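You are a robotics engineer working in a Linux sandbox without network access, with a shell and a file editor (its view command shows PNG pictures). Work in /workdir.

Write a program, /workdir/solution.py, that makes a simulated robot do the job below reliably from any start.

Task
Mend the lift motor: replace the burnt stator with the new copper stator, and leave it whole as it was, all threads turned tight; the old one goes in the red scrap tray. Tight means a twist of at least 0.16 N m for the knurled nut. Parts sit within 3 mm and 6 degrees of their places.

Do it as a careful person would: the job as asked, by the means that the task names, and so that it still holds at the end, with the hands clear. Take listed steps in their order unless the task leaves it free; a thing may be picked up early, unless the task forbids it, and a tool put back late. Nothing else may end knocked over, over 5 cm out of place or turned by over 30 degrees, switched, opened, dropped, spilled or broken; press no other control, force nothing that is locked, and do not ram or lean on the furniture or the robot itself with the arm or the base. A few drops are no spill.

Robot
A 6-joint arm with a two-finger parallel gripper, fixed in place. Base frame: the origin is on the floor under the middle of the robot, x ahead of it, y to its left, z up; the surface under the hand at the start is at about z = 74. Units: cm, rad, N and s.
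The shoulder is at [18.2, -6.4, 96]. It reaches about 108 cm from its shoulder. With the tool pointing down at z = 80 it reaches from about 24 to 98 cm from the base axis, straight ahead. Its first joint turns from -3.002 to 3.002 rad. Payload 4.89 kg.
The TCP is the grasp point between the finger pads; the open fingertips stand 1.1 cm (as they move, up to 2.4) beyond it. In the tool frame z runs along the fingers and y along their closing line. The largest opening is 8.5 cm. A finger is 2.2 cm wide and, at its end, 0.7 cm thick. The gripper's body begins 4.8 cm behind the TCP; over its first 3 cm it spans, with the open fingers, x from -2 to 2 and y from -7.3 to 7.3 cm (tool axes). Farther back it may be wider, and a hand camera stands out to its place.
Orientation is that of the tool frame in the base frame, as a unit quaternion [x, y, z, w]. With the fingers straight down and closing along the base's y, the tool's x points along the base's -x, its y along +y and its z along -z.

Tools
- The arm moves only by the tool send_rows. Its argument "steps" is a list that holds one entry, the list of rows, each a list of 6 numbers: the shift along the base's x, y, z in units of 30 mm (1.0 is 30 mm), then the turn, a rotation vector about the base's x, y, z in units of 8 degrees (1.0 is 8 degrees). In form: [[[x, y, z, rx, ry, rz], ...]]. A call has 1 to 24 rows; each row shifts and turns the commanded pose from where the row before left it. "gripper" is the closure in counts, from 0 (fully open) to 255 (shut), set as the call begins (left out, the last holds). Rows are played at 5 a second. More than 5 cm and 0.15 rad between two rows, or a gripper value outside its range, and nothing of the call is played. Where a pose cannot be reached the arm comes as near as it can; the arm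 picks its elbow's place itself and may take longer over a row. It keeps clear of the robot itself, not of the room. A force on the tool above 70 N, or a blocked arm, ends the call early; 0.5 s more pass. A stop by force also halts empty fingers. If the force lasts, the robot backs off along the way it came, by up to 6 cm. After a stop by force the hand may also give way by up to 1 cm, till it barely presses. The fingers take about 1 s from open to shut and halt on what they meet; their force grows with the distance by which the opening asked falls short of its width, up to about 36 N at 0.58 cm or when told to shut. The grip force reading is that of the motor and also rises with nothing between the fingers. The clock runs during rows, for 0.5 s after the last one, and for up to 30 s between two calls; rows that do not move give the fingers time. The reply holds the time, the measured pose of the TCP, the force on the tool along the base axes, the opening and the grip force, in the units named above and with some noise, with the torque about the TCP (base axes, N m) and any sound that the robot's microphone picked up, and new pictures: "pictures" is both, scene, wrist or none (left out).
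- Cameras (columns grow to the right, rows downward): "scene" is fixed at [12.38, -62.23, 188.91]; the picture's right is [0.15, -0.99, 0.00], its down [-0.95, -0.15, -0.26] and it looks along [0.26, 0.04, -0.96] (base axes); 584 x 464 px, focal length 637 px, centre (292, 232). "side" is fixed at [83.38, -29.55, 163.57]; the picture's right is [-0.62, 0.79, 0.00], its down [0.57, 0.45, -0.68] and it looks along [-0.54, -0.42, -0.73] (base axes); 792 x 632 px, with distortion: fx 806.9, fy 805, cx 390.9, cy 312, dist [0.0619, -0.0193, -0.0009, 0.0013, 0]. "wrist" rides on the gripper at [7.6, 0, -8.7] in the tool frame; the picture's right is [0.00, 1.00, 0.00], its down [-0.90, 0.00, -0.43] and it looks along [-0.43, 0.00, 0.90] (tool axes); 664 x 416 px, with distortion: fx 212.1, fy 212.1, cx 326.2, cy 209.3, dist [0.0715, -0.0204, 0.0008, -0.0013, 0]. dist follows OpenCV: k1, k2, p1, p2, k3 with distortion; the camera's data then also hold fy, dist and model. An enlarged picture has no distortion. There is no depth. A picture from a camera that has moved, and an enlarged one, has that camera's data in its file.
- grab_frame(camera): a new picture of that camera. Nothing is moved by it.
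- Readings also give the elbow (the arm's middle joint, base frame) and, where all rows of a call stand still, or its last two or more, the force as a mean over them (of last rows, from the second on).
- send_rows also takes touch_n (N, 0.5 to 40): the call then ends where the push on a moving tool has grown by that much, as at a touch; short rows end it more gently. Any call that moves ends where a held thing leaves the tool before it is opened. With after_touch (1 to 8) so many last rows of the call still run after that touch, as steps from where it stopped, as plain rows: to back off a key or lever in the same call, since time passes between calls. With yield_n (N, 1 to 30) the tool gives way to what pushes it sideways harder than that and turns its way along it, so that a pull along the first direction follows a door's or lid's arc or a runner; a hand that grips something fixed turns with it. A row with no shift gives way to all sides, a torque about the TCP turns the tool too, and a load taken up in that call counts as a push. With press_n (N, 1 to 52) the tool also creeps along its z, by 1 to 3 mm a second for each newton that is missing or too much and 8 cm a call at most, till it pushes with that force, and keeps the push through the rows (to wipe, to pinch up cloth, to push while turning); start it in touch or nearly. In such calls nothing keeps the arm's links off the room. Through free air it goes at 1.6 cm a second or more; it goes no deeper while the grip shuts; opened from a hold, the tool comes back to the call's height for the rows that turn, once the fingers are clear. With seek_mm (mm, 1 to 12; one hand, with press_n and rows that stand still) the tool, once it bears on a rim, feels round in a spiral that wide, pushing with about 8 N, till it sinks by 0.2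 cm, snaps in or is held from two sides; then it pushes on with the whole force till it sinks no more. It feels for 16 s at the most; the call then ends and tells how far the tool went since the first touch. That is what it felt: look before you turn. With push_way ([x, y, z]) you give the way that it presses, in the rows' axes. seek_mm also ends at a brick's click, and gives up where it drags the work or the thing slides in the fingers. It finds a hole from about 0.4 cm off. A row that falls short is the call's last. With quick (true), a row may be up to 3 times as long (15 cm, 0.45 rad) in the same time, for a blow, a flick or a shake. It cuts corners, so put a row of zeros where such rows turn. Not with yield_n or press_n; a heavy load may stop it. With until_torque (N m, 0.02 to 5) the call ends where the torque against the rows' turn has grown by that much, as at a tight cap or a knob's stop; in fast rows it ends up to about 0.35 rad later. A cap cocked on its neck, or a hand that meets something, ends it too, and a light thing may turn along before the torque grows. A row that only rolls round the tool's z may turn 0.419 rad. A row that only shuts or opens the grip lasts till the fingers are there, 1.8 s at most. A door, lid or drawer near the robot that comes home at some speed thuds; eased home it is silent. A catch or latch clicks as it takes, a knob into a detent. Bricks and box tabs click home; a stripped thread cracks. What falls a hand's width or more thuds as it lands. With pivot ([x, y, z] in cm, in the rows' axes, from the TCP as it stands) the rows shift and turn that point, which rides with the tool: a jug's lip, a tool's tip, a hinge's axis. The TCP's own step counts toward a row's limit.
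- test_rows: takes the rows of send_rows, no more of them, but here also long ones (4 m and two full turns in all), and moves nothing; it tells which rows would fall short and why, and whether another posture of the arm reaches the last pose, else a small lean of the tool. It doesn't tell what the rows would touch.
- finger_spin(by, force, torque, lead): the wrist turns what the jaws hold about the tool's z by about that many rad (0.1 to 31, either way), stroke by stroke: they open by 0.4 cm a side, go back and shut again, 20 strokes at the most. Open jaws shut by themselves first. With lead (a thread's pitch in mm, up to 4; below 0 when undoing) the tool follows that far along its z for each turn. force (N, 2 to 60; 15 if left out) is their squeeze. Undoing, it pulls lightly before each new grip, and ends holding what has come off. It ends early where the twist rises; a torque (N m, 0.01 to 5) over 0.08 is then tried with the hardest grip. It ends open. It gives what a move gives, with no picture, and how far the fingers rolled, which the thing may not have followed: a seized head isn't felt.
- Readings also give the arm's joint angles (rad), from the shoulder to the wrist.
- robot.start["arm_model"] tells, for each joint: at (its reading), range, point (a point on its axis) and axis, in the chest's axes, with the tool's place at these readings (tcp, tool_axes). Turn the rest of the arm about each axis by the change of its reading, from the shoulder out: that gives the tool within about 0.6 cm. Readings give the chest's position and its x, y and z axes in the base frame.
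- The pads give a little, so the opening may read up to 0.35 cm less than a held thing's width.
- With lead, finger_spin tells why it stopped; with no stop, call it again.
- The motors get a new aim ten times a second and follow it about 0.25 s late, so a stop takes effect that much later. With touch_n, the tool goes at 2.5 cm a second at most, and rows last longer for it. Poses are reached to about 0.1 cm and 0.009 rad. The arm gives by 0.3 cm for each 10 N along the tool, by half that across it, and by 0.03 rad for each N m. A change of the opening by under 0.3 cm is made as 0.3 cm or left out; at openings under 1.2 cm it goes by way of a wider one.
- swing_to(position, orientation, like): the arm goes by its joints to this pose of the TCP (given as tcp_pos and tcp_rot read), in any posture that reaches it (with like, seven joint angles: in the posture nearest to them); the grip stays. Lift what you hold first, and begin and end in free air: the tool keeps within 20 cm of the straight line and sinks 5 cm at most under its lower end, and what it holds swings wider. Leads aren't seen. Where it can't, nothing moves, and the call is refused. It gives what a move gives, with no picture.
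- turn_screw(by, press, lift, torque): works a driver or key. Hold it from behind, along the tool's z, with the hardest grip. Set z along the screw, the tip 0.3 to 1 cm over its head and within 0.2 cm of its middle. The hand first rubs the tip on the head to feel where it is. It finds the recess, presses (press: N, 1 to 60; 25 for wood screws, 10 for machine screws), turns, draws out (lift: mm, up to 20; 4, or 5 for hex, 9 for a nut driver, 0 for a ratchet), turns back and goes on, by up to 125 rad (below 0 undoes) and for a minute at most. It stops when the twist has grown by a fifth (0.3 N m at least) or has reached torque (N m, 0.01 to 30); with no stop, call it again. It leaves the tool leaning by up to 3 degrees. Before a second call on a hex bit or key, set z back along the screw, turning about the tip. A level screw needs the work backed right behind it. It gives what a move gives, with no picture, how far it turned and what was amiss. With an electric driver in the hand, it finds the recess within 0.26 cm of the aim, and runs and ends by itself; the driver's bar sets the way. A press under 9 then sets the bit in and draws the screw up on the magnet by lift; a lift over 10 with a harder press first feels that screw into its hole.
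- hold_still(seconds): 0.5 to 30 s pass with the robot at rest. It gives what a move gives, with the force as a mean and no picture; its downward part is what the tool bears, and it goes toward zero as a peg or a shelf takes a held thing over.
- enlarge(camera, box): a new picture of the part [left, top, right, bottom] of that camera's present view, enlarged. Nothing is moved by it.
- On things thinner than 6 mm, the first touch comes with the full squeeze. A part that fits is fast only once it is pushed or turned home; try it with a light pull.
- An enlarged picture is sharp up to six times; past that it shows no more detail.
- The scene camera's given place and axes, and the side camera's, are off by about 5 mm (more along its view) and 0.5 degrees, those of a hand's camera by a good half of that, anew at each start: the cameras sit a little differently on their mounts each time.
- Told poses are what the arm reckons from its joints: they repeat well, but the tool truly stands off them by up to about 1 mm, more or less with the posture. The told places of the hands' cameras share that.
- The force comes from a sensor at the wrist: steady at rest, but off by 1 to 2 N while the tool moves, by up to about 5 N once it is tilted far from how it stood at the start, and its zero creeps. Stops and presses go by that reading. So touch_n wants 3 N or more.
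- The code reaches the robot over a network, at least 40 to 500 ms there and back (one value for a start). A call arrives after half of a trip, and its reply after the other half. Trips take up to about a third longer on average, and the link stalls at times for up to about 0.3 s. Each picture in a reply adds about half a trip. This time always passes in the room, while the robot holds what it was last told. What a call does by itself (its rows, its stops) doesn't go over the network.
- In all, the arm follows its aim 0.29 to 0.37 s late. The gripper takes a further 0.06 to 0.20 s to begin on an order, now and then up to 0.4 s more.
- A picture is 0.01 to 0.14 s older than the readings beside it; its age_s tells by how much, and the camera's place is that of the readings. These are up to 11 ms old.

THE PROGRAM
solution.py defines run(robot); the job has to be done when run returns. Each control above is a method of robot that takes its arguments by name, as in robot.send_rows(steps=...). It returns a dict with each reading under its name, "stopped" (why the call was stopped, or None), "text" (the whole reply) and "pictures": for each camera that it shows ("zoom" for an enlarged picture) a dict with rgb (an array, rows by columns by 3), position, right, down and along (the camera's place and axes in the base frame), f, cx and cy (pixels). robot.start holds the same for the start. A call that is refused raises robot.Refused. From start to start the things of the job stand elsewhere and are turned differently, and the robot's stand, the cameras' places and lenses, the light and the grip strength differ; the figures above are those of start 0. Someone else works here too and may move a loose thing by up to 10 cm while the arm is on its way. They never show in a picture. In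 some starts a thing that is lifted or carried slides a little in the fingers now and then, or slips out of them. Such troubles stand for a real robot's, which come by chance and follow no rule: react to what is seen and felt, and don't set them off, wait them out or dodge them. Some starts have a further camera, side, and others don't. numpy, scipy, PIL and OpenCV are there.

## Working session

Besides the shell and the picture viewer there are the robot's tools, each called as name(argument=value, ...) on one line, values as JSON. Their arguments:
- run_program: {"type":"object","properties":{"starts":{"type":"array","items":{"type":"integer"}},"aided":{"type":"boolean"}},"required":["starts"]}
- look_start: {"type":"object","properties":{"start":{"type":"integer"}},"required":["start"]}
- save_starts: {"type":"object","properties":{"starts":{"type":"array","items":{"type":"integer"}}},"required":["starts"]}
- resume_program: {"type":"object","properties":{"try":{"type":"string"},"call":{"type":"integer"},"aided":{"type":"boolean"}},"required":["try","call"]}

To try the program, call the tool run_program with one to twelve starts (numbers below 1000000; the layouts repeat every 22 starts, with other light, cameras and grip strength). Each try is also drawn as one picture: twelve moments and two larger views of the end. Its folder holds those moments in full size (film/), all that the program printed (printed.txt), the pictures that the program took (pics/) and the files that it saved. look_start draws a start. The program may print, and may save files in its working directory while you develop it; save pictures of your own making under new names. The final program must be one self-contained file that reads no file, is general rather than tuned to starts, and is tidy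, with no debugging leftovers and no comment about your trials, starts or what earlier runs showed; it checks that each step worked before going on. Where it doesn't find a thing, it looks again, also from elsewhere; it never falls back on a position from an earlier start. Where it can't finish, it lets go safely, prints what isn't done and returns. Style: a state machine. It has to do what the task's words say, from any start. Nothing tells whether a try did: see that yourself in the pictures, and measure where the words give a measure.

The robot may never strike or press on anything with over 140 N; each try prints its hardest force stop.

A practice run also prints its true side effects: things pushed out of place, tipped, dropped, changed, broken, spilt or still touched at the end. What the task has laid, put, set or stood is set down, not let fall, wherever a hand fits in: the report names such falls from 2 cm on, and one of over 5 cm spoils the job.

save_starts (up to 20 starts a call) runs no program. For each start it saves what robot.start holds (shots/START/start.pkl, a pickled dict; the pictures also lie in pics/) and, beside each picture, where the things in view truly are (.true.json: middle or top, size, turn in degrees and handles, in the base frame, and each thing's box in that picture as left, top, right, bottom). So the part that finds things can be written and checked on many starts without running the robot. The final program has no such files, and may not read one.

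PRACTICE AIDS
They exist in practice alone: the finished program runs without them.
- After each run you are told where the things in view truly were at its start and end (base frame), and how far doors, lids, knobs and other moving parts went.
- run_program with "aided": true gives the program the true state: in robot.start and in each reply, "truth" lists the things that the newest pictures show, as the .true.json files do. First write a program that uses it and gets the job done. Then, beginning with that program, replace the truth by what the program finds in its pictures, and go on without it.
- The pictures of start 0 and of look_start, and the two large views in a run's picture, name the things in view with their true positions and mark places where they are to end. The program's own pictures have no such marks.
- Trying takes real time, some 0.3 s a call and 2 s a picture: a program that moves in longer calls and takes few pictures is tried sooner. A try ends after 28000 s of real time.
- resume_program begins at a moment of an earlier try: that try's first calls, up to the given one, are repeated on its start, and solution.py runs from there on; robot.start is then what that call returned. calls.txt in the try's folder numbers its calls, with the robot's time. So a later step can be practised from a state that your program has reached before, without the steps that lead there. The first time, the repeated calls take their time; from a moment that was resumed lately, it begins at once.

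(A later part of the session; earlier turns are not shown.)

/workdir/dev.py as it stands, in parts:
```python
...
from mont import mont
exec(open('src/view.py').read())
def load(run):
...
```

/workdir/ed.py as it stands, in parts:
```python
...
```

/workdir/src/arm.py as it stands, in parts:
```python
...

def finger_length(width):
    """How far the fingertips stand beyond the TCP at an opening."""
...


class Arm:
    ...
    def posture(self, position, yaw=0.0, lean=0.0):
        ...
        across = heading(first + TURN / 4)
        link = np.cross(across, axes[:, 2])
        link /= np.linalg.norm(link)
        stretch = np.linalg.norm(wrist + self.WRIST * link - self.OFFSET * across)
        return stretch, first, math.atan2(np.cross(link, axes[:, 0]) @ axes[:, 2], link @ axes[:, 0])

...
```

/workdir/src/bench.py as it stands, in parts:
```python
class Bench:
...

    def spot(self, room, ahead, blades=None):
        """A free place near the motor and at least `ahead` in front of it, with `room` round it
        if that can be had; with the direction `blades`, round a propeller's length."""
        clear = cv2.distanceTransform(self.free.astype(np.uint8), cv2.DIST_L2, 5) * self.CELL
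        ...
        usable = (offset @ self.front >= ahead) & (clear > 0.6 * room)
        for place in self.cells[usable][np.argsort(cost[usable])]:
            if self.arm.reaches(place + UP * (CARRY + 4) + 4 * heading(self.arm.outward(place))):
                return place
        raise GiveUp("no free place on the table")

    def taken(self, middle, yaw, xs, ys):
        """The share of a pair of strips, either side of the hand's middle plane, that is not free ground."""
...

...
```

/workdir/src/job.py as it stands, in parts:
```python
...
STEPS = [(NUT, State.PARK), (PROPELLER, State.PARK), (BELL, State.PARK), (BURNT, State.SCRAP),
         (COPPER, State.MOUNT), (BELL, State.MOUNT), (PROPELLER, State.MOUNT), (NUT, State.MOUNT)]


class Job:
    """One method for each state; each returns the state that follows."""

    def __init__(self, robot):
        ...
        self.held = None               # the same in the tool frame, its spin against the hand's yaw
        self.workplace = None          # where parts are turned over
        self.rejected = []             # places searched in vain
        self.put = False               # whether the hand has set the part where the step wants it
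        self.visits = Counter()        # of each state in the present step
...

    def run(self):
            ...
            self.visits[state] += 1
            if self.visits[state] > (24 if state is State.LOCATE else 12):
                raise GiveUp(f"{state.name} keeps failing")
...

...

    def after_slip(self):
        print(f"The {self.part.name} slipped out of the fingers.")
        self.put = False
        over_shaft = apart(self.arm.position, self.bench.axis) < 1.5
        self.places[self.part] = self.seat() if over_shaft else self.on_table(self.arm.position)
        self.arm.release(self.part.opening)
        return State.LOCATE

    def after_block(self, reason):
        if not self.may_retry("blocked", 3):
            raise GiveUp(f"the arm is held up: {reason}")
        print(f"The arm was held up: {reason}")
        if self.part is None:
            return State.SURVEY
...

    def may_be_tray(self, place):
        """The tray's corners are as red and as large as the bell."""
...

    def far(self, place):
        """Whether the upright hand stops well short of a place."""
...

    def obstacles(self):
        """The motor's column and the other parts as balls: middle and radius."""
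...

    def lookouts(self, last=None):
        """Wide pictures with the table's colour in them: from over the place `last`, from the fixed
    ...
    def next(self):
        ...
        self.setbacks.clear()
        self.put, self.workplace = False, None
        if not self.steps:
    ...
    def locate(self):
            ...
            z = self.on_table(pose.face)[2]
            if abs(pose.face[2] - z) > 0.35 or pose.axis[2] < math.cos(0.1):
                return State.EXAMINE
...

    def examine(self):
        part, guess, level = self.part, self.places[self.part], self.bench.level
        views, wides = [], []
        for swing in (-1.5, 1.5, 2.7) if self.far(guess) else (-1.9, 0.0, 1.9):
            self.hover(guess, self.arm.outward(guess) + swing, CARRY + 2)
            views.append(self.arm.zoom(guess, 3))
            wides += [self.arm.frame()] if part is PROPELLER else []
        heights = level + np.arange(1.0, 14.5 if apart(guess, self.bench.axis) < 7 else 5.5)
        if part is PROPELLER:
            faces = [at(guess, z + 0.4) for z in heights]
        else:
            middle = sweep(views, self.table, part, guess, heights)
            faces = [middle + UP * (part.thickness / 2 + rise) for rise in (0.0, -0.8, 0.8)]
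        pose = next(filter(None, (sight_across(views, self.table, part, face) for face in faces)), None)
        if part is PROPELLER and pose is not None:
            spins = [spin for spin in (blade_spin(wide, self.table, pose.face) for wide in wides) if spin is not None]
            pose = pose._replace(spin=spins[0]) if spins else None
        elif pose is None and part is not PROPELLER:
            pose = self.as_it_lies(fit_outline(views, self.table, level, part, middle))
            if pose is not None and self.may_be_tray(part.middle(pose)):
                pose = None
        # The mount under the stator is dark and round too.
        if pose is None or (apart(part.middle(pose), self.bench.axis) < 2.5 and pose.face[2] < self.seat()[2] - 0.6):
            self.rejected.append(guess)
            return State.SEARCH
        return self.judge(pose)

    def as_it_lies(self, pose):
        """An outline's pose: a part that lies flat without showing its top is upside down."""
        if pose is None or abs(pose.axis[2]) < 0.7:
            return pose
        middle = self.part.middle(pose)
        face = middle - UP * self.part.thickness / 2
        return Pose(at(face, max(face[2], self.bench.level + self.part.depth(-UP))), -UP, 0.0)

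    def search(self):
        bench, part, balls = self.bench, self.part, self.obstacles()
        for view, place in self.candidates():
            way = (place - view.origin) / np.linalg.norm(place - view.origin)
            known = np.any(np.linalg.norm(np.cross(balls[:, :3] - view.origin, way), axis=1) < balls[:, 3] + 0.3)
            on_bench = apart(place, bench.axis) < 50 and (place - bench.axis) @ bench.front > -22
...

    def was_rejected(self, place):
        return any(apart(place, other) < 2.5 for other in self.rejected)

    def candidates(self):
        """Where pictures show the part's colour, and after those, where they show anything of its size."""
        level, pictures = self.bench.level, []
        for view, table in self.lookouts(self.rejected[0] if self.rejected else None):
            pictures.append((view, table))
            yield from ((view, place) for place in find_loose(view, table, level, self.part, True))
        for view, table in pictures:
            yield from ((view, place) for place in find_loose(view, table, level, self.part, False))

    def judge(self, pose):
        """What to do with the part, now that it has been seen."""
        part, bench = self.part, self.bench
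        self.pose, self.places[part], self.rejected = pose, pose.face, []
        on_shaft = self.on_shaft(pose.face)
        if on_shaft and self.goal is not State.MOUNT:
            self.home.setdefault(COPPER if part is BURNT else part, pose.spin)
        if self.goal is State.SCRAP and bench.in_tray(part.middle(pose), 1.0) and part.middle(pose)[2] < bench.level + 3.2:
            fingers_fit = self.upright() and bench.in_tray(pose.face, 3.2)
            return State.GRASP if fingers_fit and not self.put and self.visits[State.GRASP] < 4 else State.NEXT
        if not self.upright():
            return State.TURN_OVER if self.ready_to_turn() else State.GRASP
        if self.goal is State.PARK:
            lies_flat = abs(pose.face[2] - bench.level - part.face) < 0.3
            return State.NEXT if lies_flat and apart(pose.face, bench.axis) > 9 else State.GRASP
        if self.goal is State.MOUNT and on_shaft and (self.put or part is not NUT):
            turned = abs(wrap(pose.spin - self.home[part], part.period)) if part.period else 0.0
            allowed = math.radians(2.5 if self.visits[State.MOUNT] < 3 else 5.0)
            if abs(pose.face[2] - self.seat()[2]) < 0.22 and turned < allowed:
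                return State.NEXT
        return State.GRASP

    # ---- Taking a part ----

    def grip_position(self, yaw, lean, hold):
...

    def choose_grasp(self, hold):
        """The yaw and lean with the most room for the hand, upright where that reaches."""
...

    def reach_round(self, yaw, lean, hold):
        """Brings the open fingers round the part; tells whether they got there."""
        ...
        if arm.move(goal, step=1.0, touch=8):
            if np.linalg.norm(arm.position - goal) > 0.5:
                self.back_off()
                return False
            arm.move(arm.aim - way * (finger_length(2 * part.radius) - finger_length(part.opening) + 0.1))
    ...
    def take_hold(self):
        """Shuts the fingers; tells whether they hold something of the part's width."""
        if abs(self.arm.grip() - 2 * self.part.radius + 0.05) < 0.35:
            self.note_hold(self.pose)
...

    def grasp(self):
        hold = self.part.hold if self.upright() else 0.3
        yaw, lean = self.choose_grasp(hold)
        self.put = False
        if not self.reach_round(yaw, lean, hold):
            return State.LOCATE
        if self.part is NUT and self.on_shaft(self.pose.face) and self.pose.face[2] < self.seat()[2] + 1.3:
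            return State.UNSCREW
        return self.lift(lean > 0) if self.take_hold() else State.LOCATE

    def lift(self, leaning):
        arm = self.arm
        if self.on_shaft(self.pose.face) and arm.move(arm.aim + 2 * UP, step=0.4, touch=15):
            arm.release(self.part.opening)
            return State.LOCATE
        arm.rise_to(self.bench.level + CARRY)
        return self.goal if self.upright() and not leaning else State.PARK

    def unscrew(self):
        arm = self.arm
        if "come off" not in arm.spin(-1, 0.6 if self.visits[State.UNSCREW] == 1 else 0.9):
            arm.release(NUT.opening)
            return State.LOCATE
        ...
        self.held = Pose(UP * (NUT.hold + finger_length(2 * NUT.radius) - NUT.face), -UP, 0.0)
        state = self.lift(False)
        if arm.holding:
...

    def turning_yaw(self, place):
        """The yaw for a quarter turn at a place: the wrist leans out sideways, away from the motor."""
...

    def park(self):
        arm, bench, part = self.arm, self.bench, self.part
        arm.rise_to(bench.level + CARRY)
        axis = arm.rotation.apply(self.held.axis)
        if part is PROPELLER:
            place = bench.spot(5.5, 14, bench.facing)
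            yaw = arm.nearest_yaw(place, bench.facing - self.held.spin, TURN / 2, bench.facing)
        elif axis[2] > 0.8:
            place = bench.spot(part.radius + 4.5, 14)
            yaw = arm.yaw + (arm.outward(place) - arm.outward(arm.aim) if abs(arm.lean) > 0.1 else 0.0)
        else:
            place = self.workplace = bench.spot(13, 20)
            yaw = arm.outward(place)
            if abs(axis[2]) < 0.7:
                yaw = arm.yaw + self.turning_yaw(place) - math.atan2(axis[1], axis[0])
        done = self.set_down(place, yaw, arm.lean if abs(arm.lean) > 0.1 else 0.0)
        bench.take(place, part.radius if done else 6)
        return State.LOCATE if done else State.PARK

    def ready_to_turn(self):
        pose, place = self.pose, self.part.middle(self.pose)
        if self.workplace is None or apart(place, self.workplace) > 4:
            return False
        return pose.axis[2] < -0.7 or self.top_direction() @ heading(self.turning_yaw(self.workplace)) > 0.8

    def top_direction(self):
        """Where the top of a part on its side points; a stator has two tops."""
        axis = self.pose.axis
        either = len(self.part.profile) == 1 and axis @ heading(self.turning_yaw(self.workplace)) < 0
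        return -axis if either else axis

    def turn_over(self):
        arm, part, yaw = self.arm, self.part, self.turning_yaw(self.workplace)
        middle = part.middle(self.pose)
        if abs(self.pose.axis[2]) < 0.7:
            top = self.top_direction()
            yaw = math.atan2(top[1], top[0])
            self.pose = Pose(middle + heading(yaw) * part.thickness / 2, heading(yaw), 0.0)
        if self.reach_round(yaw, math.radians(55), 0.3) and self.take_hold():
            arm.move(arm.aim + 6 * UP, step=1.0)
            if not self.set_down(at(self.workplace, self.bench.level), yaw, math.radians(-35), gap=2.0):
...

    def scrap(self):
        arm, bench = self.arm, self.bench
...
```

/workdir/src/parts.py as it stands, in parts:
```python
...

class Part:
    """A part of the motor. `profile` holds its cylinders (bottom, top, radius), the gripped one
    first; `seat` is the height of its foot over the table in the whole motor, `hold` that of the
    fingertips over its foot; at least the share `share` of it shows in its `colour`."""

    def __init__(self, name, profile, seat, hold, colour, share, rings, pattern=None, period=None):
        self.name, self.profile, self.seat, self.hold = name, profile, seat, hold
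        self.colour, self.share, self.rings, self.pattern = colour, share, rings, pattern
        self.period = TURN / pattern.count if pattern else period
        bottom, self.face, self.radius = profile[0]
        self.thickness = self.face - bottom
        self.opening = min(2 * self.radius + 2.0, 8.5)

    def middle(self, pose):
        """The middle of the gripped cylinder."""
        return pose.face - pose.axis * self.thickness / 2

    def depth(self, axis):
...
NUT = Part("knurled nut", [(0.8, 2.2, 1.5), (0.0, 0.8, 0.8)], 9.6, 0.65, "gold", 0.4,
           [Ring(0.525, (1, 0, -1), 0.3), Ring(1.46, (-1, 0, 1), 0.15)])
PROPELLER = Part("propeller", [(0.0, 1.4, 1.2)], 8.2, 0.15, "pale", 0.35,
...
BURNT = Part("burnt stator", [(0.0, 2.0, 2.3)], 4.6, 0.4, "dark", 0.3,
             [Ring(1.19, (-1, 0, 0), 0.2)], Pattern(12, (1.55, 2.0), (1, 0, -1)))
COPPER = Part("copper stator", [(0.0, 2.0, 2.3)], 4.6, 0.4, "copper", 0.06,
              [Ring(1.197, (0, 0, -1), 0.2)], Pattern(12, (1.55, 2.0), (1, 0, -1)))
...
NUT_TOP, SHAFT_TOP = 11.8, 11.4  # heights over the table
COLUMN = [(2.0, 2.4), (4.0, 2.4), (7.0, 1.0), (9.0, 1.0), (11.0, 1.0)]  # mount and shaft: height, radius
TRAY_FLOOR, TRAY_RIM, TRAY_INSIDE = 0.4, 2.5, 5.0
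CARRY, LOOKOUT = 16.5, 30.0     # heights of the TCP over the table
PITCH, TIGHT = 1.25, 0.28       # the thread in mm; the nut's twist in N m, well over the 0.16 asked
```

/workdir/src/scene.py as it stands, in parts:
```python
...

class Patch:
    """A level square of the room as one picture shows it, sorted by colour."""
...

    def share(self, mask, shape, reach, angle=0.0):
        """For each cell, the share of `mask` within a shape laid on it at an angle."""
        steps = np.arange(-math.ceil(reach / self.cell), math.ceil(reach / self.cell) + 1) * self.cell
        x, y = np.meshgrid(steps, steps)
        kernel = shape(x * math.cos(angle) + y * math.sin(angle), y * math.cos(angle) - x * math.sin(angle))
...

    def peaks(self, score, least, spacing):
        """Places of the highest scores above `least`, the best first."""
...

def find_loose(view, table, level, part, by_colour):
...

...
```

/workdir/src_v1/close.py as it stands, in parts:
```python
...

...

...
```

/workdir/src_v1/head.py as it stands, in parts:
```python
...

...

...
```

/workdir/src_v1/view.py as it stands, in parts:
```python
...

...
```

View /workdir/m.png

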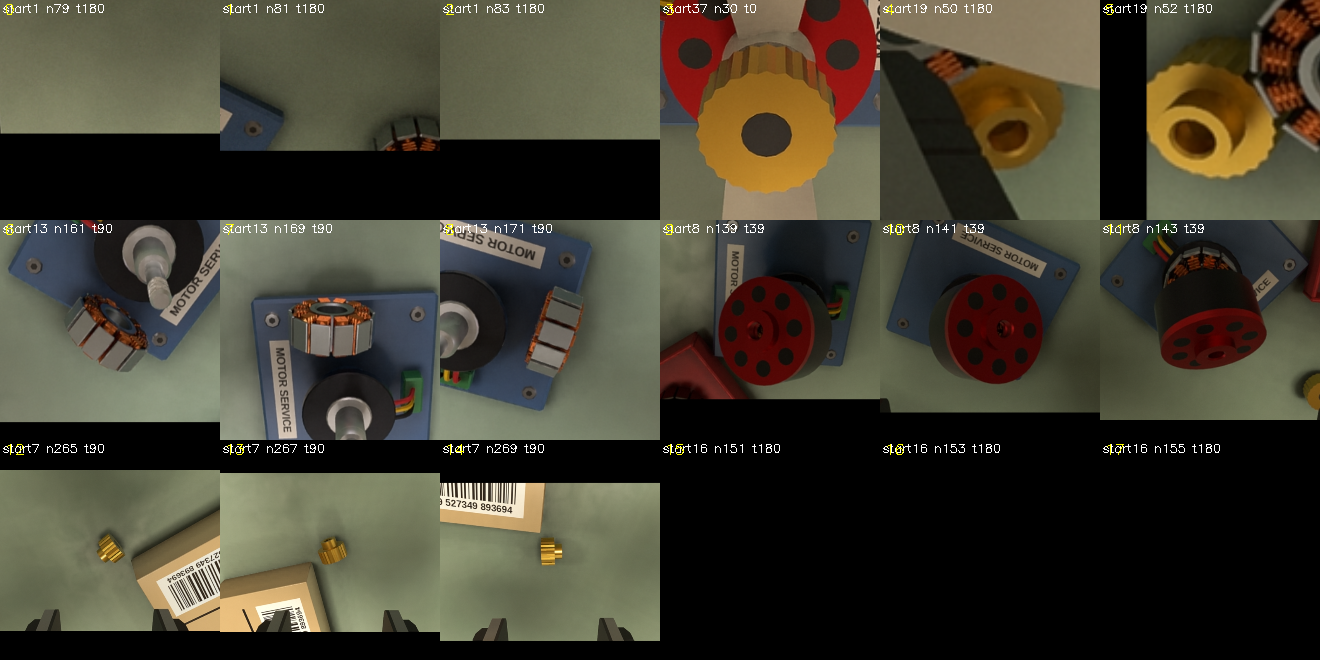

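```bash
cd /workdir && cp -r src src_v2 && python3 - <<'EOF'
from ed import *
sub('src/head.py','from collections import Counter, namedtuple\n','from collections import Counter, namedtuple\nfrom copy import copy\n')
sub('src/head.py','''def apart(a, b):''','''def unit(vector):
    return vector / np.linalg.norm(vector)


def apart(a, b):''')
# ---- parts
between(P,'class Part:','    def middle(','''class Part:
    """A part of the motor. `profile` holds its cylinders (bottom, top, radius), the gripped one
    first; `seat` is the height of its foot over the table in the whole motor, `hold` that of the
    fingertips over its foot. At least the share `share` of it shows in its `colour`; a look-alike
    gives itself away by `unlike`: a colour, how far round the middle of the top, and a share."""

    def __init__(self, name, profile, seat, hold, colour, share, rings, pattern=None, period=None, unlike=None):
        self.name, self.profile, self.seat, self.hold = name, profile, seat, hold
        self.colour, self.share, self.unlike = colour, share, unlike
        self.rings, self.pattern = rings, pattern
        self.period = TURN / pattern.count if pattern else period
        self.two_tops = len(profile) == 1
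        bottom, self.face, self.radius = profile[0]
        self.thickness = self.face - bottom
        self.opening = min(2 * self.radius + 2.0, 8.5)

''')
sub(P,'Ring(1.46, (-1, 0, 1), 0.15)])','Ring(1.46, (-1, 0, 1), 0.15)], unlike=("gold", 0.25, 0.3))')
sub(P,'''0.2)], Pattern(12, (1.55, 2.0), (1, 0, -1)))
COPPER''','''0.2)], Pattern(12, (1.55, 2.0), (1, 0, -1)), unlike=("copper", 1.6, 0.06))
COPPER''')
between(P,'COLUMN = ','TRAY_FLOOR,','''# The mount and the shaft as balls: height, radius.
COLUMN = [(1.8, 2.8), (4.0, 1.6), (6.0, 1.3), (8.0, 0.8), (9.5, 0.8), (11.0, 0.8)]
''')
sub(P,'PITCH, TIGHT','LEAN_UP, LEAN_DOWN = math.radians(55), math.radians(-35)  # the most that keeps the hand off the table\nPITCH, TIGHT')
# ---- view
sub('src/view.py','''    def project(self''','''    def turned(self, pivot, turn):
        """The same picture, had the whole room been turned about a pivot."""
        other = copy(self)
        other.origin, other.axes = pivot + turn.apply(self.origin - pivot), turn.apply(self.axes)
        return other

    def project(self''')
# ---- close
between(C,'    patch = Patch(view, table, face, 0.7','    return Pose(face, axis, pattern','''    if Patch(view, table, face, 0.7 * part.radius, 0.04)[part.colour].mean() < part.share:
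        quality = 0.0
    if part.unlike:
        colour, half, share = part.unlike
        quality *= Patch(view, table, face, half, 0.04)[colour].mean() < share
''')
sub(C,'way = (point - origin) / np.linalg.norm(point - origin)','way = unit(point - origin)')
between(C,'    return fits[0][1]._replace(face=face)','    circle = np.array','''    return Pose(face, unit(sum(pose.axis for _, pose in fits)), fits[0][1].spin) if miss < 0.15 else None


def rate(view, table, part, balls):
    """The view with its pixels rated: 1 for the part's own colour, less for greys that it may have,
    0 for greys within the `balls` of other things, below 0 for all else."""
    masks = colour_masks(cv2.GaussianBlur(view.rgb.astype(np.float32), (0, 0), 1.0), table)
    grey, other = masks["dark"] | masks["pale"], np.zeros(view.rgb.shape[:2], np.uint8)
    for *middle, radius in balls:
        cv2.circle(other, view.project(middle).astype(int).tolist(), round(min(radius * view.scale(middle), 999)), 1, -1)
    rated = copy(view)
    rated.rgb = np.select([grey & (other > 0), masks[part.colour], ground(masks, part), grey & (part is not NUT)],
                          [0.0, 1.0, -1.0, 0.6], -0.3).astype(np.float32)
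    return rated


def sweep(rated, part, guess, heights):
    """The place near `guess`, at any of the heights, where the rated views agree best on the part's bulk."""
    best, radius, cell = (-np.inf, guess), part.radius, 0.2
    for z in heights:
        plans = [view.plan(at(guess, z), 6 + radius, cell) for view in rated]
        total = sum((rating + 1) * seen for rating, seen in plans)
        score = (mean_within(total, cell, band(0, 0.85 * radius), radius)
                 - 0.5 * mean_within(total, cell, band(radius + 0.8, radius + 2), radius + 2))
        if score.max() > best[0]:
            row, column = np.array(np.unravel_index(np.argmax(score), score.shape)) - len(score) // 2
            best = score.max(), at(guess, z) + [column * cell, row * cell, 0]
    return best[1]


def fit_outline(rated, level, part, guess):
    """The pose of a round part that lies any way round near `guess`, from its outline in rated views."""
    shrink = 3
    maps = [cv2.resize(view.rgb, None, fx=1 / shrink, fy=1 / shrink, interpolation=cv2.INTER_AREA) for view in rated]
''')
sub(C,'for view, picture in zip(views, maps)','for view, picture in zip(rated, maps)')
sub(C,'np.mean(values > 0.8) < part.share:','np.mean(values > 0.8) < 0.5 * part.share:')
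open(C,'a').write('''

def which_way_up(views, table, level, part, outline):
    """An outline hardly tells top from bottom: the upper end is the top if it shows the top's rings."""
    if abs(outline.axis[2]) < 0.5:
        return outline
    middle, axis = part.middle(outline), outline.axis * np.sign(outline.axis[2])
    turn = Rot.align_vectors([UP], [axis])[0]
    pose = sight_across([view.turned(middle, turn) for view in views], table, part, middle + UP * part.thickness / 2)
    if pose is not None:
        return Pose(middle + turn.inv().apply(pose.face - middle), turn.inv().apply(pose.axis), pose.spin)
    axis = axis if part.two_tops else -axis
    face = middle + axis * part.thickness / 2
    return Pose(at(face, max(face[2], level + part.depth(axis))), axis, 0.0)
''')
# ---- scene
between(S,'    def share(self, mask','    def peaks','''    def share(self, mask, shape, reach, angle=0.0):
        return mean_within(mask, self.cell, shape, reach, angle)

''')
sub(S,'class Patch:','''def mean_within(values, cell, shape, reach, angle=0.0):
    """For each cell of a grid, the mean of the values within a shape laid on it at an angle."""
    steps = np.arange(-math.ceil(reach / cell), math.ceil(reach / cell) + 1) * cell
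    x, y = np.meshgrid(steps, steps)
    kernel = shape(x * math.cos(angle) + y * math.sin(angle), y * math.cos(angle) - x * math.sin(angle))
    return cv2.filter2D(values.astype(np.float32), -1, kernel / kernel.sum(), borderType=cv2.BORDER_CONSTANT)


class Patch:''')
# ---- bench
sub(B,'''    def spot(self, room, ahead, blades=None):
        """A free place near the motor and at least `ahead` in front of it, with `room` round it
        if that can be had; with the direction `blades`, round a propeller's length."""''','''    def spots(self, room, ahead, blades=None):
        """Free places at least `ahead` in front of the motor, the nearest with `room` round them
        first; with the direction `blades`, that room lies round a propeller's length."""''')
between(B,'        for place in self.cells[usable]','    def taken','''        for place in self.cells[usable][np.argsort(cost[usable])]:
            if self.arm.reaches(place + UP * (CARRY + 4)):
                yield place
        raise GiveUp("no free place on the table")

''')
sub('src/debug.py',"_spy(Bench, 'spot', lambda a, r: (r - a[0].axis,))","_spy(Job, 'set_down', lambda a, r: (a[1] - a[0].bench.axis, math.degrees(a[2]), math.degrees(a[3]), r))")
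sub('src/debug.py',"(r and (r.face.round(2), r.axis.round(2)), _tr(a[3])))","(r and (r.face.round(2), r.axis.round(2)), _tr(a[2])))")

# ---- job
sub(J,'(24 if state is State.LOCATE else 12)','(40 if state is State.LOCATE else 20)')
between(J,'    def after_slip(self):','    def after_block','''    def after_slip(self):
        part, off_axis = self.part, apart(self.arm.position, self.bench.axis)
        print(f"The {part.name} slipped out of the fingers.")
        self.places[part] = self.seat() if off_axis < 1.5 else self.on_table(self.arm.position)
        self.put = False
        self.arm.release(part.opening)
        if self.goal is State.MOUNT and part in BELOW and off_axis < 6:
            # It may have struck the part below, which is looked at again once this one is out of the way.
            self.steps[:0] = [(part, State.PARK), (BELOW[part], State.MOUNT)]
            self.goal = State.PARK
        return State.LOCATE

''')
sub(J,'''(NUT, State.MOUNT)]


class Job''','''(NUT, State.MOUNT)]
BELOW = {NUT: PROPELLER, PROPELLER: BELL, BELL: COPPER}


class Job''')
between(J,'    def may_be_tray(','    def far(','''    def may_be_tray(self, place, margin):
        """The tray's corners are as red and as large as the bell."""
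        return self.part is BELL and self.bench.in_tray(place, margin)

    def lies_flat(self):
        return self.pose.axis[2] > math.cos(0.1)

''')
between(J,'    def obstacles(self):','    def lookouts','''    def obstacles(self, but=None):
        """The motor's column and the other parts as balls: middle and radius."""
        bench = self.bench
        balls = [np.r_[bench.axis + z * UP, radius] for z, radius in COLUMN]
        for part, face in self.places.items():
            if part not in (self.part, but):
                span = np.linspace(-11.5, 11.5, 17) if part is PROPELLER else [0.0]
                middle = face - UP * part.thickness / 2
                balls += [np.r_[middle + along * heading(bench.facing), max(part.radius, 1.5)] for along in span]
        return np.array(balls)

''')
between(J,'    def examine(self):','    def was_rejected','''    def examine(self):
        part, guess, level = self.part, self.places[self.part], self.bench.level
        views, wides = [], []
        anew = 0.3 * (self.visits[State.EXAMINE] % 3 - 1)
        for swing in (-1.5, 1.2, 2.5) if self.far(guess) else (-1.9, 0.0, 1.9):
            self.hover(guess, self.arm.outward(guess) + swing + anew, CARRY + 2)
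            views.append(self.arm.zoom(guess, 3))
            wides += [self.arm.frame()] if part is PROPELLER else []
        heights = level + np.arange(1.0, 14.5 if apart(guess, self.bench.axis) < 7 else 5.5)
        if part is PROPELLER:
            pose = propeller_pose(views, wides, self.table, guess, heights)
        else:
            pose = round_pose(views, self.table, level, part, guess, heights, self.obstacles())
        if pose is None or self.mistaken(pose):
            self.rejected.append(guess)
            return State.SEARCH
        return self.judge(pose)

    def mistaken(self, pose):
        """Whether a pose lies in the table, or on the dark, round mount, or on a corner of the tray."""
        part, bench = self.part, self.bench
        middle = part.middle(pose)
        return (pose.face[2] - part.depth(pose.axis) < bench.level - 0.6
                or (apart(middle, bench.axis) < 2.5 and pose.face[2] < self.seat()[2] - 0.6)
                or (self.may_be_tray(middle, 0.0) and not self.lies_flat(pose)))

    def search(self):
        bench, part = self.bench, self.part
        for place in self.candidates():
            on_bench = apart(place, bench.axis) < 55 and (place - bench.axis) @ bench.front > -22
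            if on_bench and not self.may_be_tray(place, -1.5) and not self.was_rejected(place):
                self.places[part] = self.on_table(place)
                return State.LOCATE
        for place in [self.seat()] + ([self.on_table(bench.tray[0])] if bench.tray else []):
            if not self.was_rejected(place):
                self.places[part] = place
                return State.LOCATE
        if not self.may_retry("lost", 1):
            raise GiveUp(f"the {part.name} was not found")
        self.rejected = []
        return State.SEARCH

''')
between(J,'    def candidates(self):','    # ---- Taking a part','''    def candidates(self):
        """Where pictures show the part's colour, and after those, where they show anything of its size."""
        level, pictures = self.bench.level, []
        for view, table in self.lookouts(self.rejected[0] if self.rejected else None):
            pictures.append((view, table))
            yield from find_loose(view, table, level, self.part, self.obstacles(but=PROPELLER), by_colour=True)
        for view, table in pictures:
            yield from find_loose(view, table, level, self.part, self.obstacles(), by_colour=False)

    def judge(self, pose):
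        """What to do with the part, now that it has been seen."""
        part, bench, middle = self.part, self.bench, self.part.middle(pose)
        self.pose, self.places[part], self.rejected = pose, pose.face, []
        on_shaft = self.on_shaft(pose.face)
        if on_shaft and self.goal is not State.MOUNT:
            self.home.setdefault(COPPER if part is BURNT else part, pose.spin)
        if self.goal is State.SCRAP and bench.in_tray(middle, 1.0) and middle[2] < bench.level + 3.2:
            # One that fell in is set down properly, if the fingers fit round it.
            fingers_fit = self.lies_flat(pose) and bench.in_tray(middle, 3.2)
            return State.GRASP if fingers_fit and not self.put and self.visits[State.GRASP] < 4 else State.NEXT
        if not self.lies_flat(pose):
            return State.GRASP if self.turning_grasp() is None else State.TURN_OVER
        if self.goal is State.PARK:
            on_table = abs(pose.face[2] - bench.level - part.face) < 0.3
            return State.NEXT if on_table and apart(pose.face, bench.axis) > 9 else State.GRASP
        if self.goal is State.MOUNT and on_shaft and (self.put or part is not NUT):
            turned = abs(wrap(pose.spin - self.home[part], part.period)) if part.period else 0.0
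            allowed = math.radians(2.5 if self.visits[State.MOUNT] < 3 else 5.0)
            if abs(pose.face[2] - self.seat()[2]) < 0.22 and turned < allowed:
                return State.NEXT
        return State.GRASP

''')
sub(J,'''    def lies_flat(self):
        return self.pose.axis[2] > math.cos(0.1)

''','')
s=open(J).read().replace('self.lies_flat(pose)','lies_flat(pose)'); open(J,'w').write(s)
sub(P,'''class Part:''','''def lies_flat(pose):
    return pose.axis[2] > math.cos(0.1)


def tilt_towards(axis, yaw):
    """The angle from the upright by which an axis leans along a heading."""
    return math.atan2(axis @ heading(yaw), axis[2])


class Part:''')
sub(J,'abs(pose.face[2] - z) > 0.35 or pose.axis[2] < math.cos(0.1):','abs(pose.face[2] - z) > 0.35 or not lies_flat(pose):')
between(J,'    def choose_grasp(self','    def reach_round','''    def grasp_yaws(self):
        """The yaws at which the pads meet the part squarely."""
        part, (_, axis, spin) = self.part, self.pose
        if part is not PROPELLER and -0.9 < axis[2] and not lies_flat(self.pose):
            return math.atan2(axis[1], axis[0]) + np.array([0, math.pi])
        period = part.period or TURN / 24
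        return (spin if part.period else self.bench.facing) + np.arange(round(TURN / period)) * period

    def choose_grasp(self, hold):
        """The yaw and lean with the most room for the hand, upright where that reaches."""
        arm, bench, part, pose = self.arm, self.bench, self.part, self.pose
        if self.on_shaft(pose.face) and lies_flat(pose):
            return min(self.grasp_yaws(), key=lambda yaw: abs(wrap(yaw - bench.facing))), 0.0
        balls, options = self.obstacles(), []
        for yaw, lean in product(self.grasp_yaws(), np.radians([0, 15, 25, 35, 45, 55])):
            goal = self.grip_position(yaw, lean, hold)
            if all(arm.reaches(goal - back * attitude(yaw, lean).apply(UP), yaw, lean) for back in (0, 6)):
                cost = bench.crowding(goal, yaw, lean, part.middle(pose), part.radius, balls)
                cost += 0.15 * abs(wrap(yaw - bench.facing)) + 1.5 * lean + 0.8 * (lean > 0)
                cost += 0.7 * (pose.axis[2] > 0.5 and not can_stand(lean - tilt_towards(pose.axis, yaw)))
                cost += 2 * sum(abs(wrap(yaw - y)) < 0.4 and abs(lean - l) < 0.2 for y, l in self.bumps)
                options.append((cost, yaw, lean))
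        if not options:
            raise GiveUp(f"the {part.name} is out of reach")
        return min(options)[1:]

''')
sub(J,'''            if np.linalg.norm(arm.position - goal) > 0.5:
''','''            if np.linalg.norm(arm.position - goal) > 0.5:
                self.bumps.append((yaw, lean))
''')
sub(J,'''        self.put = False               # whether''','''        self.bumps = []                # yaws and leans at which the hand met something on its way in
        self.put = False               # whether''')
sub(J,'self.put, self.workplace = False, None','self.put, self.workplace, self.bumps = False, None, []')
sub(J,'''        if abs(self.arm.grip() - 2 * self.part.radius + 0.05) < 0.35:''','''        if abs(self.arm.grip() - 2 * self.part.radius + 0.05) < (0.35 if lies_flat(self.pose) else 0.8):''')
between(J,'    def grasp(self):','    def unscrew','''    def grasp(self):
        hold = self.part.hold if lies_flat(self.pose) else 0.3
        self.put = False
        if not self.reach_round(*self.choose_grasp(hold), hold):
            return State.LOCATE
        if self.part is NUT and self.on_shaft(self.pose.face) and self.pose.face[2] < self.seat()[2] + 1.3:
            return State.UNSCREW
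        return self.lift() if self.take_hold() else State.LOCATE

    def lift(self):
        """Takes the held part up and out, unless it is caught. One held askew is parked first."""
        arm = self.arm
        if arm.move(arm.aim + 2 * UP, step=0.4, touch=15):
            arm.release(self.part.opening)
            return State.LOCATE
        leaning = abs(arm.lean) > 0.1
        if leaning:
            self.back_off()
        arm.rise_to(self.bench.level + CARRY)
        return self.goal if not leaning and (lies_flat(self.pose) or self.goal is State.SCRAP) else State.PARK

''')
sub(J,'state = self.lift(False)','state = self.lift()')
between(J,'    def turning_yaw(self','    def scrap(self','''    def park(self):
        """Sets the part down upright if the hand can lean that far, or else where it can be turned over."""
        arm, bench, part = self.arm, self.bench, self.part
        arm.rise_to(bench.level + CARRY)
        axis = arm.rotation.apply(self.held.axis)
        yaw, lean = arm.yaw, arm.lean - tilt_towards(axis, arm.yaw)
        if part is PROPELLER:
            place = next(bench.spots(5.5, 14, bench.facing))
            yaw = arm.nearest_yaw(place, bench.facing - self.held.spin, TURN / 2, bench.facing)
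        elif can_stand(lean):
            place = next(bench.spots(part.radius + 4.5, 14))
            if lean > 0.2:
                yaw = arm.outward(place) + math.copysign(2.7, wrap(yaw - arm.outward(arm.aim)))
        else:
            place = self.workplace = next(p for p in bench.spots(13, 20) if self.turning_yaw(p) is not None)
            self.turning, lean = self.turning_yaw(place), arm.lean
            yaw = yaw + self.turning - math.atan2(axis[1], axis[0]) if abs(axis[2]) < 0.7 else self.turning
        done = self.set_down(place, yaw, lean if abs(lean) > 0.1 else 0.0)
        bench.take(place, part.radius if done else 6)
        return State.LOCATE if done else State.PARK

    def can_turn(self, place, yaw):
        """Whether the arm reaches both ends of a quarter turn, and the ways to them."""
        return all(self.arm.reaches(at(place, self.bench.level + 4) - 7 * attitude(yaw, lean).apply(UP), yaw, lean)
                   for lean in (LEAN_UP, 0.0, LEAN_DOWN))

    def turning_yaw(self, place):
        """A yaw with reach to spare and room for the camera in a quarter turn at a place, or None."""
        outward = self.arm.outward(place)
        for yaw in (outward - TURN / 4, outward + TURN / 4):
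            if (self.bench.taken(place, yaw, (-18, -8), (0, 3.5)) < 0.05
                    and all(self.can_turn(place + 4 * heading(outward), yaw + off) for off in (-0.3, 0.3))):
                return yaw
        return None

    def turning_grasp(self):
        """The yaw for a quarter turn of the part as it lies, or None if it isn't ready for one."""
        middle, axis = self.part.middle(self.pose), self.pose.axis
        if self.workplace is None or apart(middle, self.workplace) > 4 or axis[2] > 0.5:
            return None
        off = wrap(math.atan2(axis[1], axis[0]) - self.turning, math.pi if self.part.two_tops else TURN)
        yaw = self.turning + (off if axis[2] > -0.7 else 0.0)
        return yaw if abs(yaw - self.turning) < 0.5 and self.can_turn(middle, yaw) else None

    def turn_over(self):
        arm, part, yaw = self.arm, self.part, self.turning_grasp()
        if self.pose.axis[2] > -0.7:
            self.pose = Pose(part.middle(self.pose) + heading(yaw) * part.thickness / 2, heading(yaw), 0.0)
        if self.reach_round(yaw, LEAN_UP, 0.3) and self.take_hold():
            arm.move(arm.aim + 6 * UP, step=1.0)
            if not self.set_down(self.workplace, yaw, LEAN_DOWN, gap=2.0):
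                return State.PARK
        return State.LOCATE

''')
sub(J,'''        self.workplace = None          # where parts are turned over
''','''        self.workplace = None          # where it is turned over
        self.turning = 0.0             # and at which yaw
''')
sub(A,'''def finger_length(width):''','''def can_stand(lean):
    """Whether the hand can set a part down at this lean among other things."""
    return -0.35 < lean < LEAN_UP + 0.05


def finger_length(width):''')
sub(A,'''        link = np.cross(across, axes[:, 2])
        link /= np.linalg.norm(link)
''','''        link = unit(np.cross(across, axes[:, 2]))
''')
between(S,'def find_loose','def blade_spin','''def find_loose(view, table, level, part, balls, by_colour):
    """Places where something of the part's size lies on free ground, other than the known `balls`;
    `by_colour`, only those that show the part's colour."""
    patch = whole_patch(view, table, level + 1.4, 0.3)
    below = ground(patch.masks, part)
    if part is PROPELLER:
        score = np.max([patch.share(patch["pale"], box(12.5, 1.2), 13, angle)
                        * patch.share(below, frame(box(13, 2), box(15, 4)), 16, angle)
                        for angle in np.arange(30) * TURN / 60], 0)
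        return patch.peaks(score, 0.25 if by_colour else 0.15, 14)
    inner, outer = 0.85 * part.radius, part.radius + 3
    body = patch.share(patch.seen & ~below, band(0, inner), inner)
    own = patch.share(patch[part.colour], band(0, inner), inner)
    around = patch.share(below, band(outer - 2, outer), outer)
    paper = patch.share(patch["pale"], band(outer - 2, outer), outer)
    on_table = patch.share(patch["table"], band(outer, 12), 12) > 0.15
    coloured = (around > 0.45) & (paper < 0.3) & (own > 0.1 * part.share)
    likely = on_table & (body > 0.3) & (coloured if by_colour else around > 0.8)
    places = patch.peaks(likely * body * around * (0.4 + 0.6 * np.minimum(own / part.share, 1)), 0.12, 2 * outer - 4)
    return [place for place in places if np.all(
        np.linalg.norm(np.cross(balls[:, :3] - view.origin, unit(place - view.origin)), axis=1) > balls[:, 3] + 0.2)]


''')
open(C,'a').write('''

def round_pose(views, table, level, part, guess, heights, balls):
    """The pose of a round part that lies any way round near `guess`, or None."""
    rated = [rate(view, table, part, balls) for view in views]
    middle = sweep(rated, part, guess, heights)
    for rise in (0.0, -0.8, 0.8):
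        pose = sight_across(views, table, part, middle + UP * (part.thickness / 2 + rise))
        if pose is not None:
            return pose
    outline = fit_outline(rated, level, part, middle)
    return outline and which_way_up(views, table, level, part, outline)


def propeller_pose(views, wides, table, guess, heights):
    """The pose of the propeller near `guess`, from close views of its hub and wide ones of its blades."""
    for z in heights:
        pose = sight_across(views, table, PROPELLER, at(guess, z + 0.4))
        for wide in wides if pose else []:
            spin = blade_spin(wide, table, pose.face)
            if spin is not None:
                return pose._replace(spin=spin)
    return None
''')
EOF
./mk.sh debug && cat > t5.py <<'EOF'
from dv import *
import time
def groups(run):
    E=load(run); out=[]; cur=[]
    for e in E:
        if e['cam']=='zoom' and e['tag'].startswith('examine'):
            cur.append(e)
            if len(cur)==3: out.append(cur); cur=[]
    return out
def balls_of(truth,part):
    ax=np.array(START['knurled nut']['centre']); ax[2]=74
    b=[np.r_[ax+z*UP,r] for z,r in COLUMN]
    for k,p in NAMES.items():
        if p is not part and k in truth:
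            for s in (np.linspace(-11.5,11.5,17) if p is PROPELLER else [0]):
                b.append(np.r_[np.array(truth[k]['centre'])+s*heading(math.radians(truth[k]['yaw'])),max(p.radius,1.5)])
    return ax,np.array(b)
for run in sys.argv[1:]:
    E=load(run); START=E[0]['truth']; table=table_colour(View([e for e in E if e['cam']=='wrist' and e['tag'].startswith('survey')][-1]['pic'],None,228))
    seen=set()
    for g in groups(run):
        name=g[0]['tag'][8:]; part=[p for p in NAMES.values() if p.name==name][0]
        if part is PROPELLER: continue
        T=g[-1]['truth'][[k for k,v in NAMES.items() if v is part][0]]
        guess=np.array(g[1]['state']['tcp_pos']); 
        key=(name,tuple(np.round(T['centre'])),tuple(np.round(guess[:2]/3)))
        if key in seen: continue
        seen.add(key)
        ax,b=balls_of(g[-1]['truth'],part); t0=time.time()
        heights=74+np.arange(1.0,14.5 if apart(guess,ax)<7 else 5.5)
        pose=round_pose([View(e['pic'],e['lens']) for e in g],table,74,part,guess,heights,b)
        print(run[4:],g[0]['n'],name[:6],'guess off %.1f'%apart(guess,T['centre']),'T',T['centre'],T['tilt'],'->',pose and (part.middle(pose).round(1).tolist(),round(math.degrees(math.acos(pose.axis[2])))))
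EOF
python3 t5.py 018_start1 018_start8 018_start13 018_start19 018_start9 | cut -c1-150
```

```text
start1 49 knurle guess off 12.7 T [60.7, -54.9, 75.1] 180 -> None
start1 60 knurle guess off 0.4 T [60.7, -54.9, 75.1] 180 -> ([60.9, -55.0, 74.7], 179)
start1 79 knurle guess off 0.2 T [51.1, -50.9, 89.1] 180 -> ([51.3, -51.1, 74.7], 180)
start1 99 knurle guess off 0.2 T [44.4, -51.6, 75.1] 180 -> ([44.5, -51.7, 74.7], 180)
start1 120 knurle guess off 0.2 T [37.5, -49.7, 75.4] 180 -> ([37.7, -49.7, 74.7], 180)
start1 141 knurle guess off 0.1 T [48.5, -44.2, 75.3] 180 -> ([48.6, -44.3, 74.7], 179)
start1 161 knurle guess off 0.2 T [47.5, -51.7, 75.1] 180 -> ([47.7, -51.7, 74.7], 180)
start1 181 knurle guess off 0.1 T [40.6, -51.7, 75.1] 180 -> ([40.7, -51.7, 74.7], 180)
start1 202 knurle guess off 0.1 T [56.1, -49.0, 75.1] 180 -> ([56.3, -49.2, 74.7], 179)
start1 242 knurle guess off 0.2 T [40.5, -51.7, 75.3] 180 -> ([40.7, -51.7, 74.7], 180)
start1 263 knurle guess off 0.1 T [45.6, -44.1, 75.1] 180 -> ([45.8, -44.1, 74.7], 180)
start8 139 bell guess off 0.8 T [48.6, -64.3, 83.2] 39 -> ([48.4, -64.5, 82.9], 39)
start8 155 bell guess off 0.3 T [48.7, -64.3, 83.2] 39 -> ([48.5, -64.5, 82.9], 39)
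start13 120 copper guess off 10.4 T [58.1, -83.7, 75.0] 0 -> ([58.3, -83.3, 75.5], 6)
start13 157 copper guess off 3.4 T [43.1, -79.7, 77.4] 90 -> ([43.2, -79.7, 77.2], 86)
start13 169 copper guess off 1.1 T [43.1, -79.7, 77.4] 90 -> ([43.3, -79.8, 76.8], 90)
start13 193 copper guess off 6.4 T [43.1, -79.7, 77.4] 90 -> ([43.3, -79.8, 77.0], 87)
start13 227 copper guess off 8.4 T [43.1, -79.7, 77.4] 90 -> ([43.2, -80.2, 76.4], 100)
start13 261 copper guess off 18.2 T [43.1, -79.7, 77.4] 90 -> None
start13 295 copper guess off 6.0 T [43.1, -79.7, 77.4] 90 -> ([43.3, -79.6, 77.0], 88)
start13 329 copper guess off 32.4 T [43.1, -79.7, 77.4] 90 -> None
start13 363 copper guess off 12.2 T [43.1, -79.7, 77.4] 90 -> None
start13 397 copper guess off 6.2 T [43.1, -79.7, 77.4] 90 -> ([43.3, -79.9, 76.9], 92)
start13 431 copper guess off 0.9 T [43.1, -79.7, 77.4] 90 -> ([43.3, -79.6, 76.8], 90)
start13 465 copper guess off 26.7 T [43.1, -79.7, 77.4] 90 -> None
start19 48 knurle guess off 16.0 T [70.5, 58.2, 75.1] 180 -> None
start19 59 knurle guess off 0.5 T [70.5, 58.2, 75.1] 180 -> ([70.4, 58.1, 74.9], 178)
start19 81 knurle guess off 0.3 T [51.2, 48.4, 75.1] 180 -> ([51.1, 48.4, 74.8], 178)
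start19 101 knurle guess off 0.3 T [51.7, 41.6, 75.1] 180 -> ([51.6, 41.7, 74.8], 179)
start19 121 knurle guess off 0.2 T [51.6, 35.0, 75.1] 180 -> ([51.5, 35.1, 74.8], 176)
start19 141 knurle guess off 0.1 T [51.0, 57.1, 75.1] 180 -> ([50.9, 57.1, 74.7], 179)
start19 181 knurle guess off 0.1 T [51.4, 41.5, 75.1] 180 -> ([51.3, 41.6, 74.8], 179)
start19 201 knurle guess off 0.1 T [51.4, 35.0, 75.1] 180 -> ([51.3, 35.1, 74.9], 177)
start19 222 knurle guess off 0.1 T [51.5, 28.5, 75.1] 180 -> ([51.4, 28.5, 74.8], 177)
start19 242 knurle guess off 0.0 T [44.9, 40.6, 75.1] 180 -> ([44.8, 40.7, 74.8], 179)
start19 262 knurle guess off 0.1 T [51.5, 37.0, 75.1] 180 -> ([51.4, 37.0, 74.7], 178)
start9 104 burnt  guess off 17.2 T [25.1, -77.2, 75.0] 180 -> None
start9 116 burnt  guess off 32.9 T [25.1, -77.2, 75.0] 180 -> None
```

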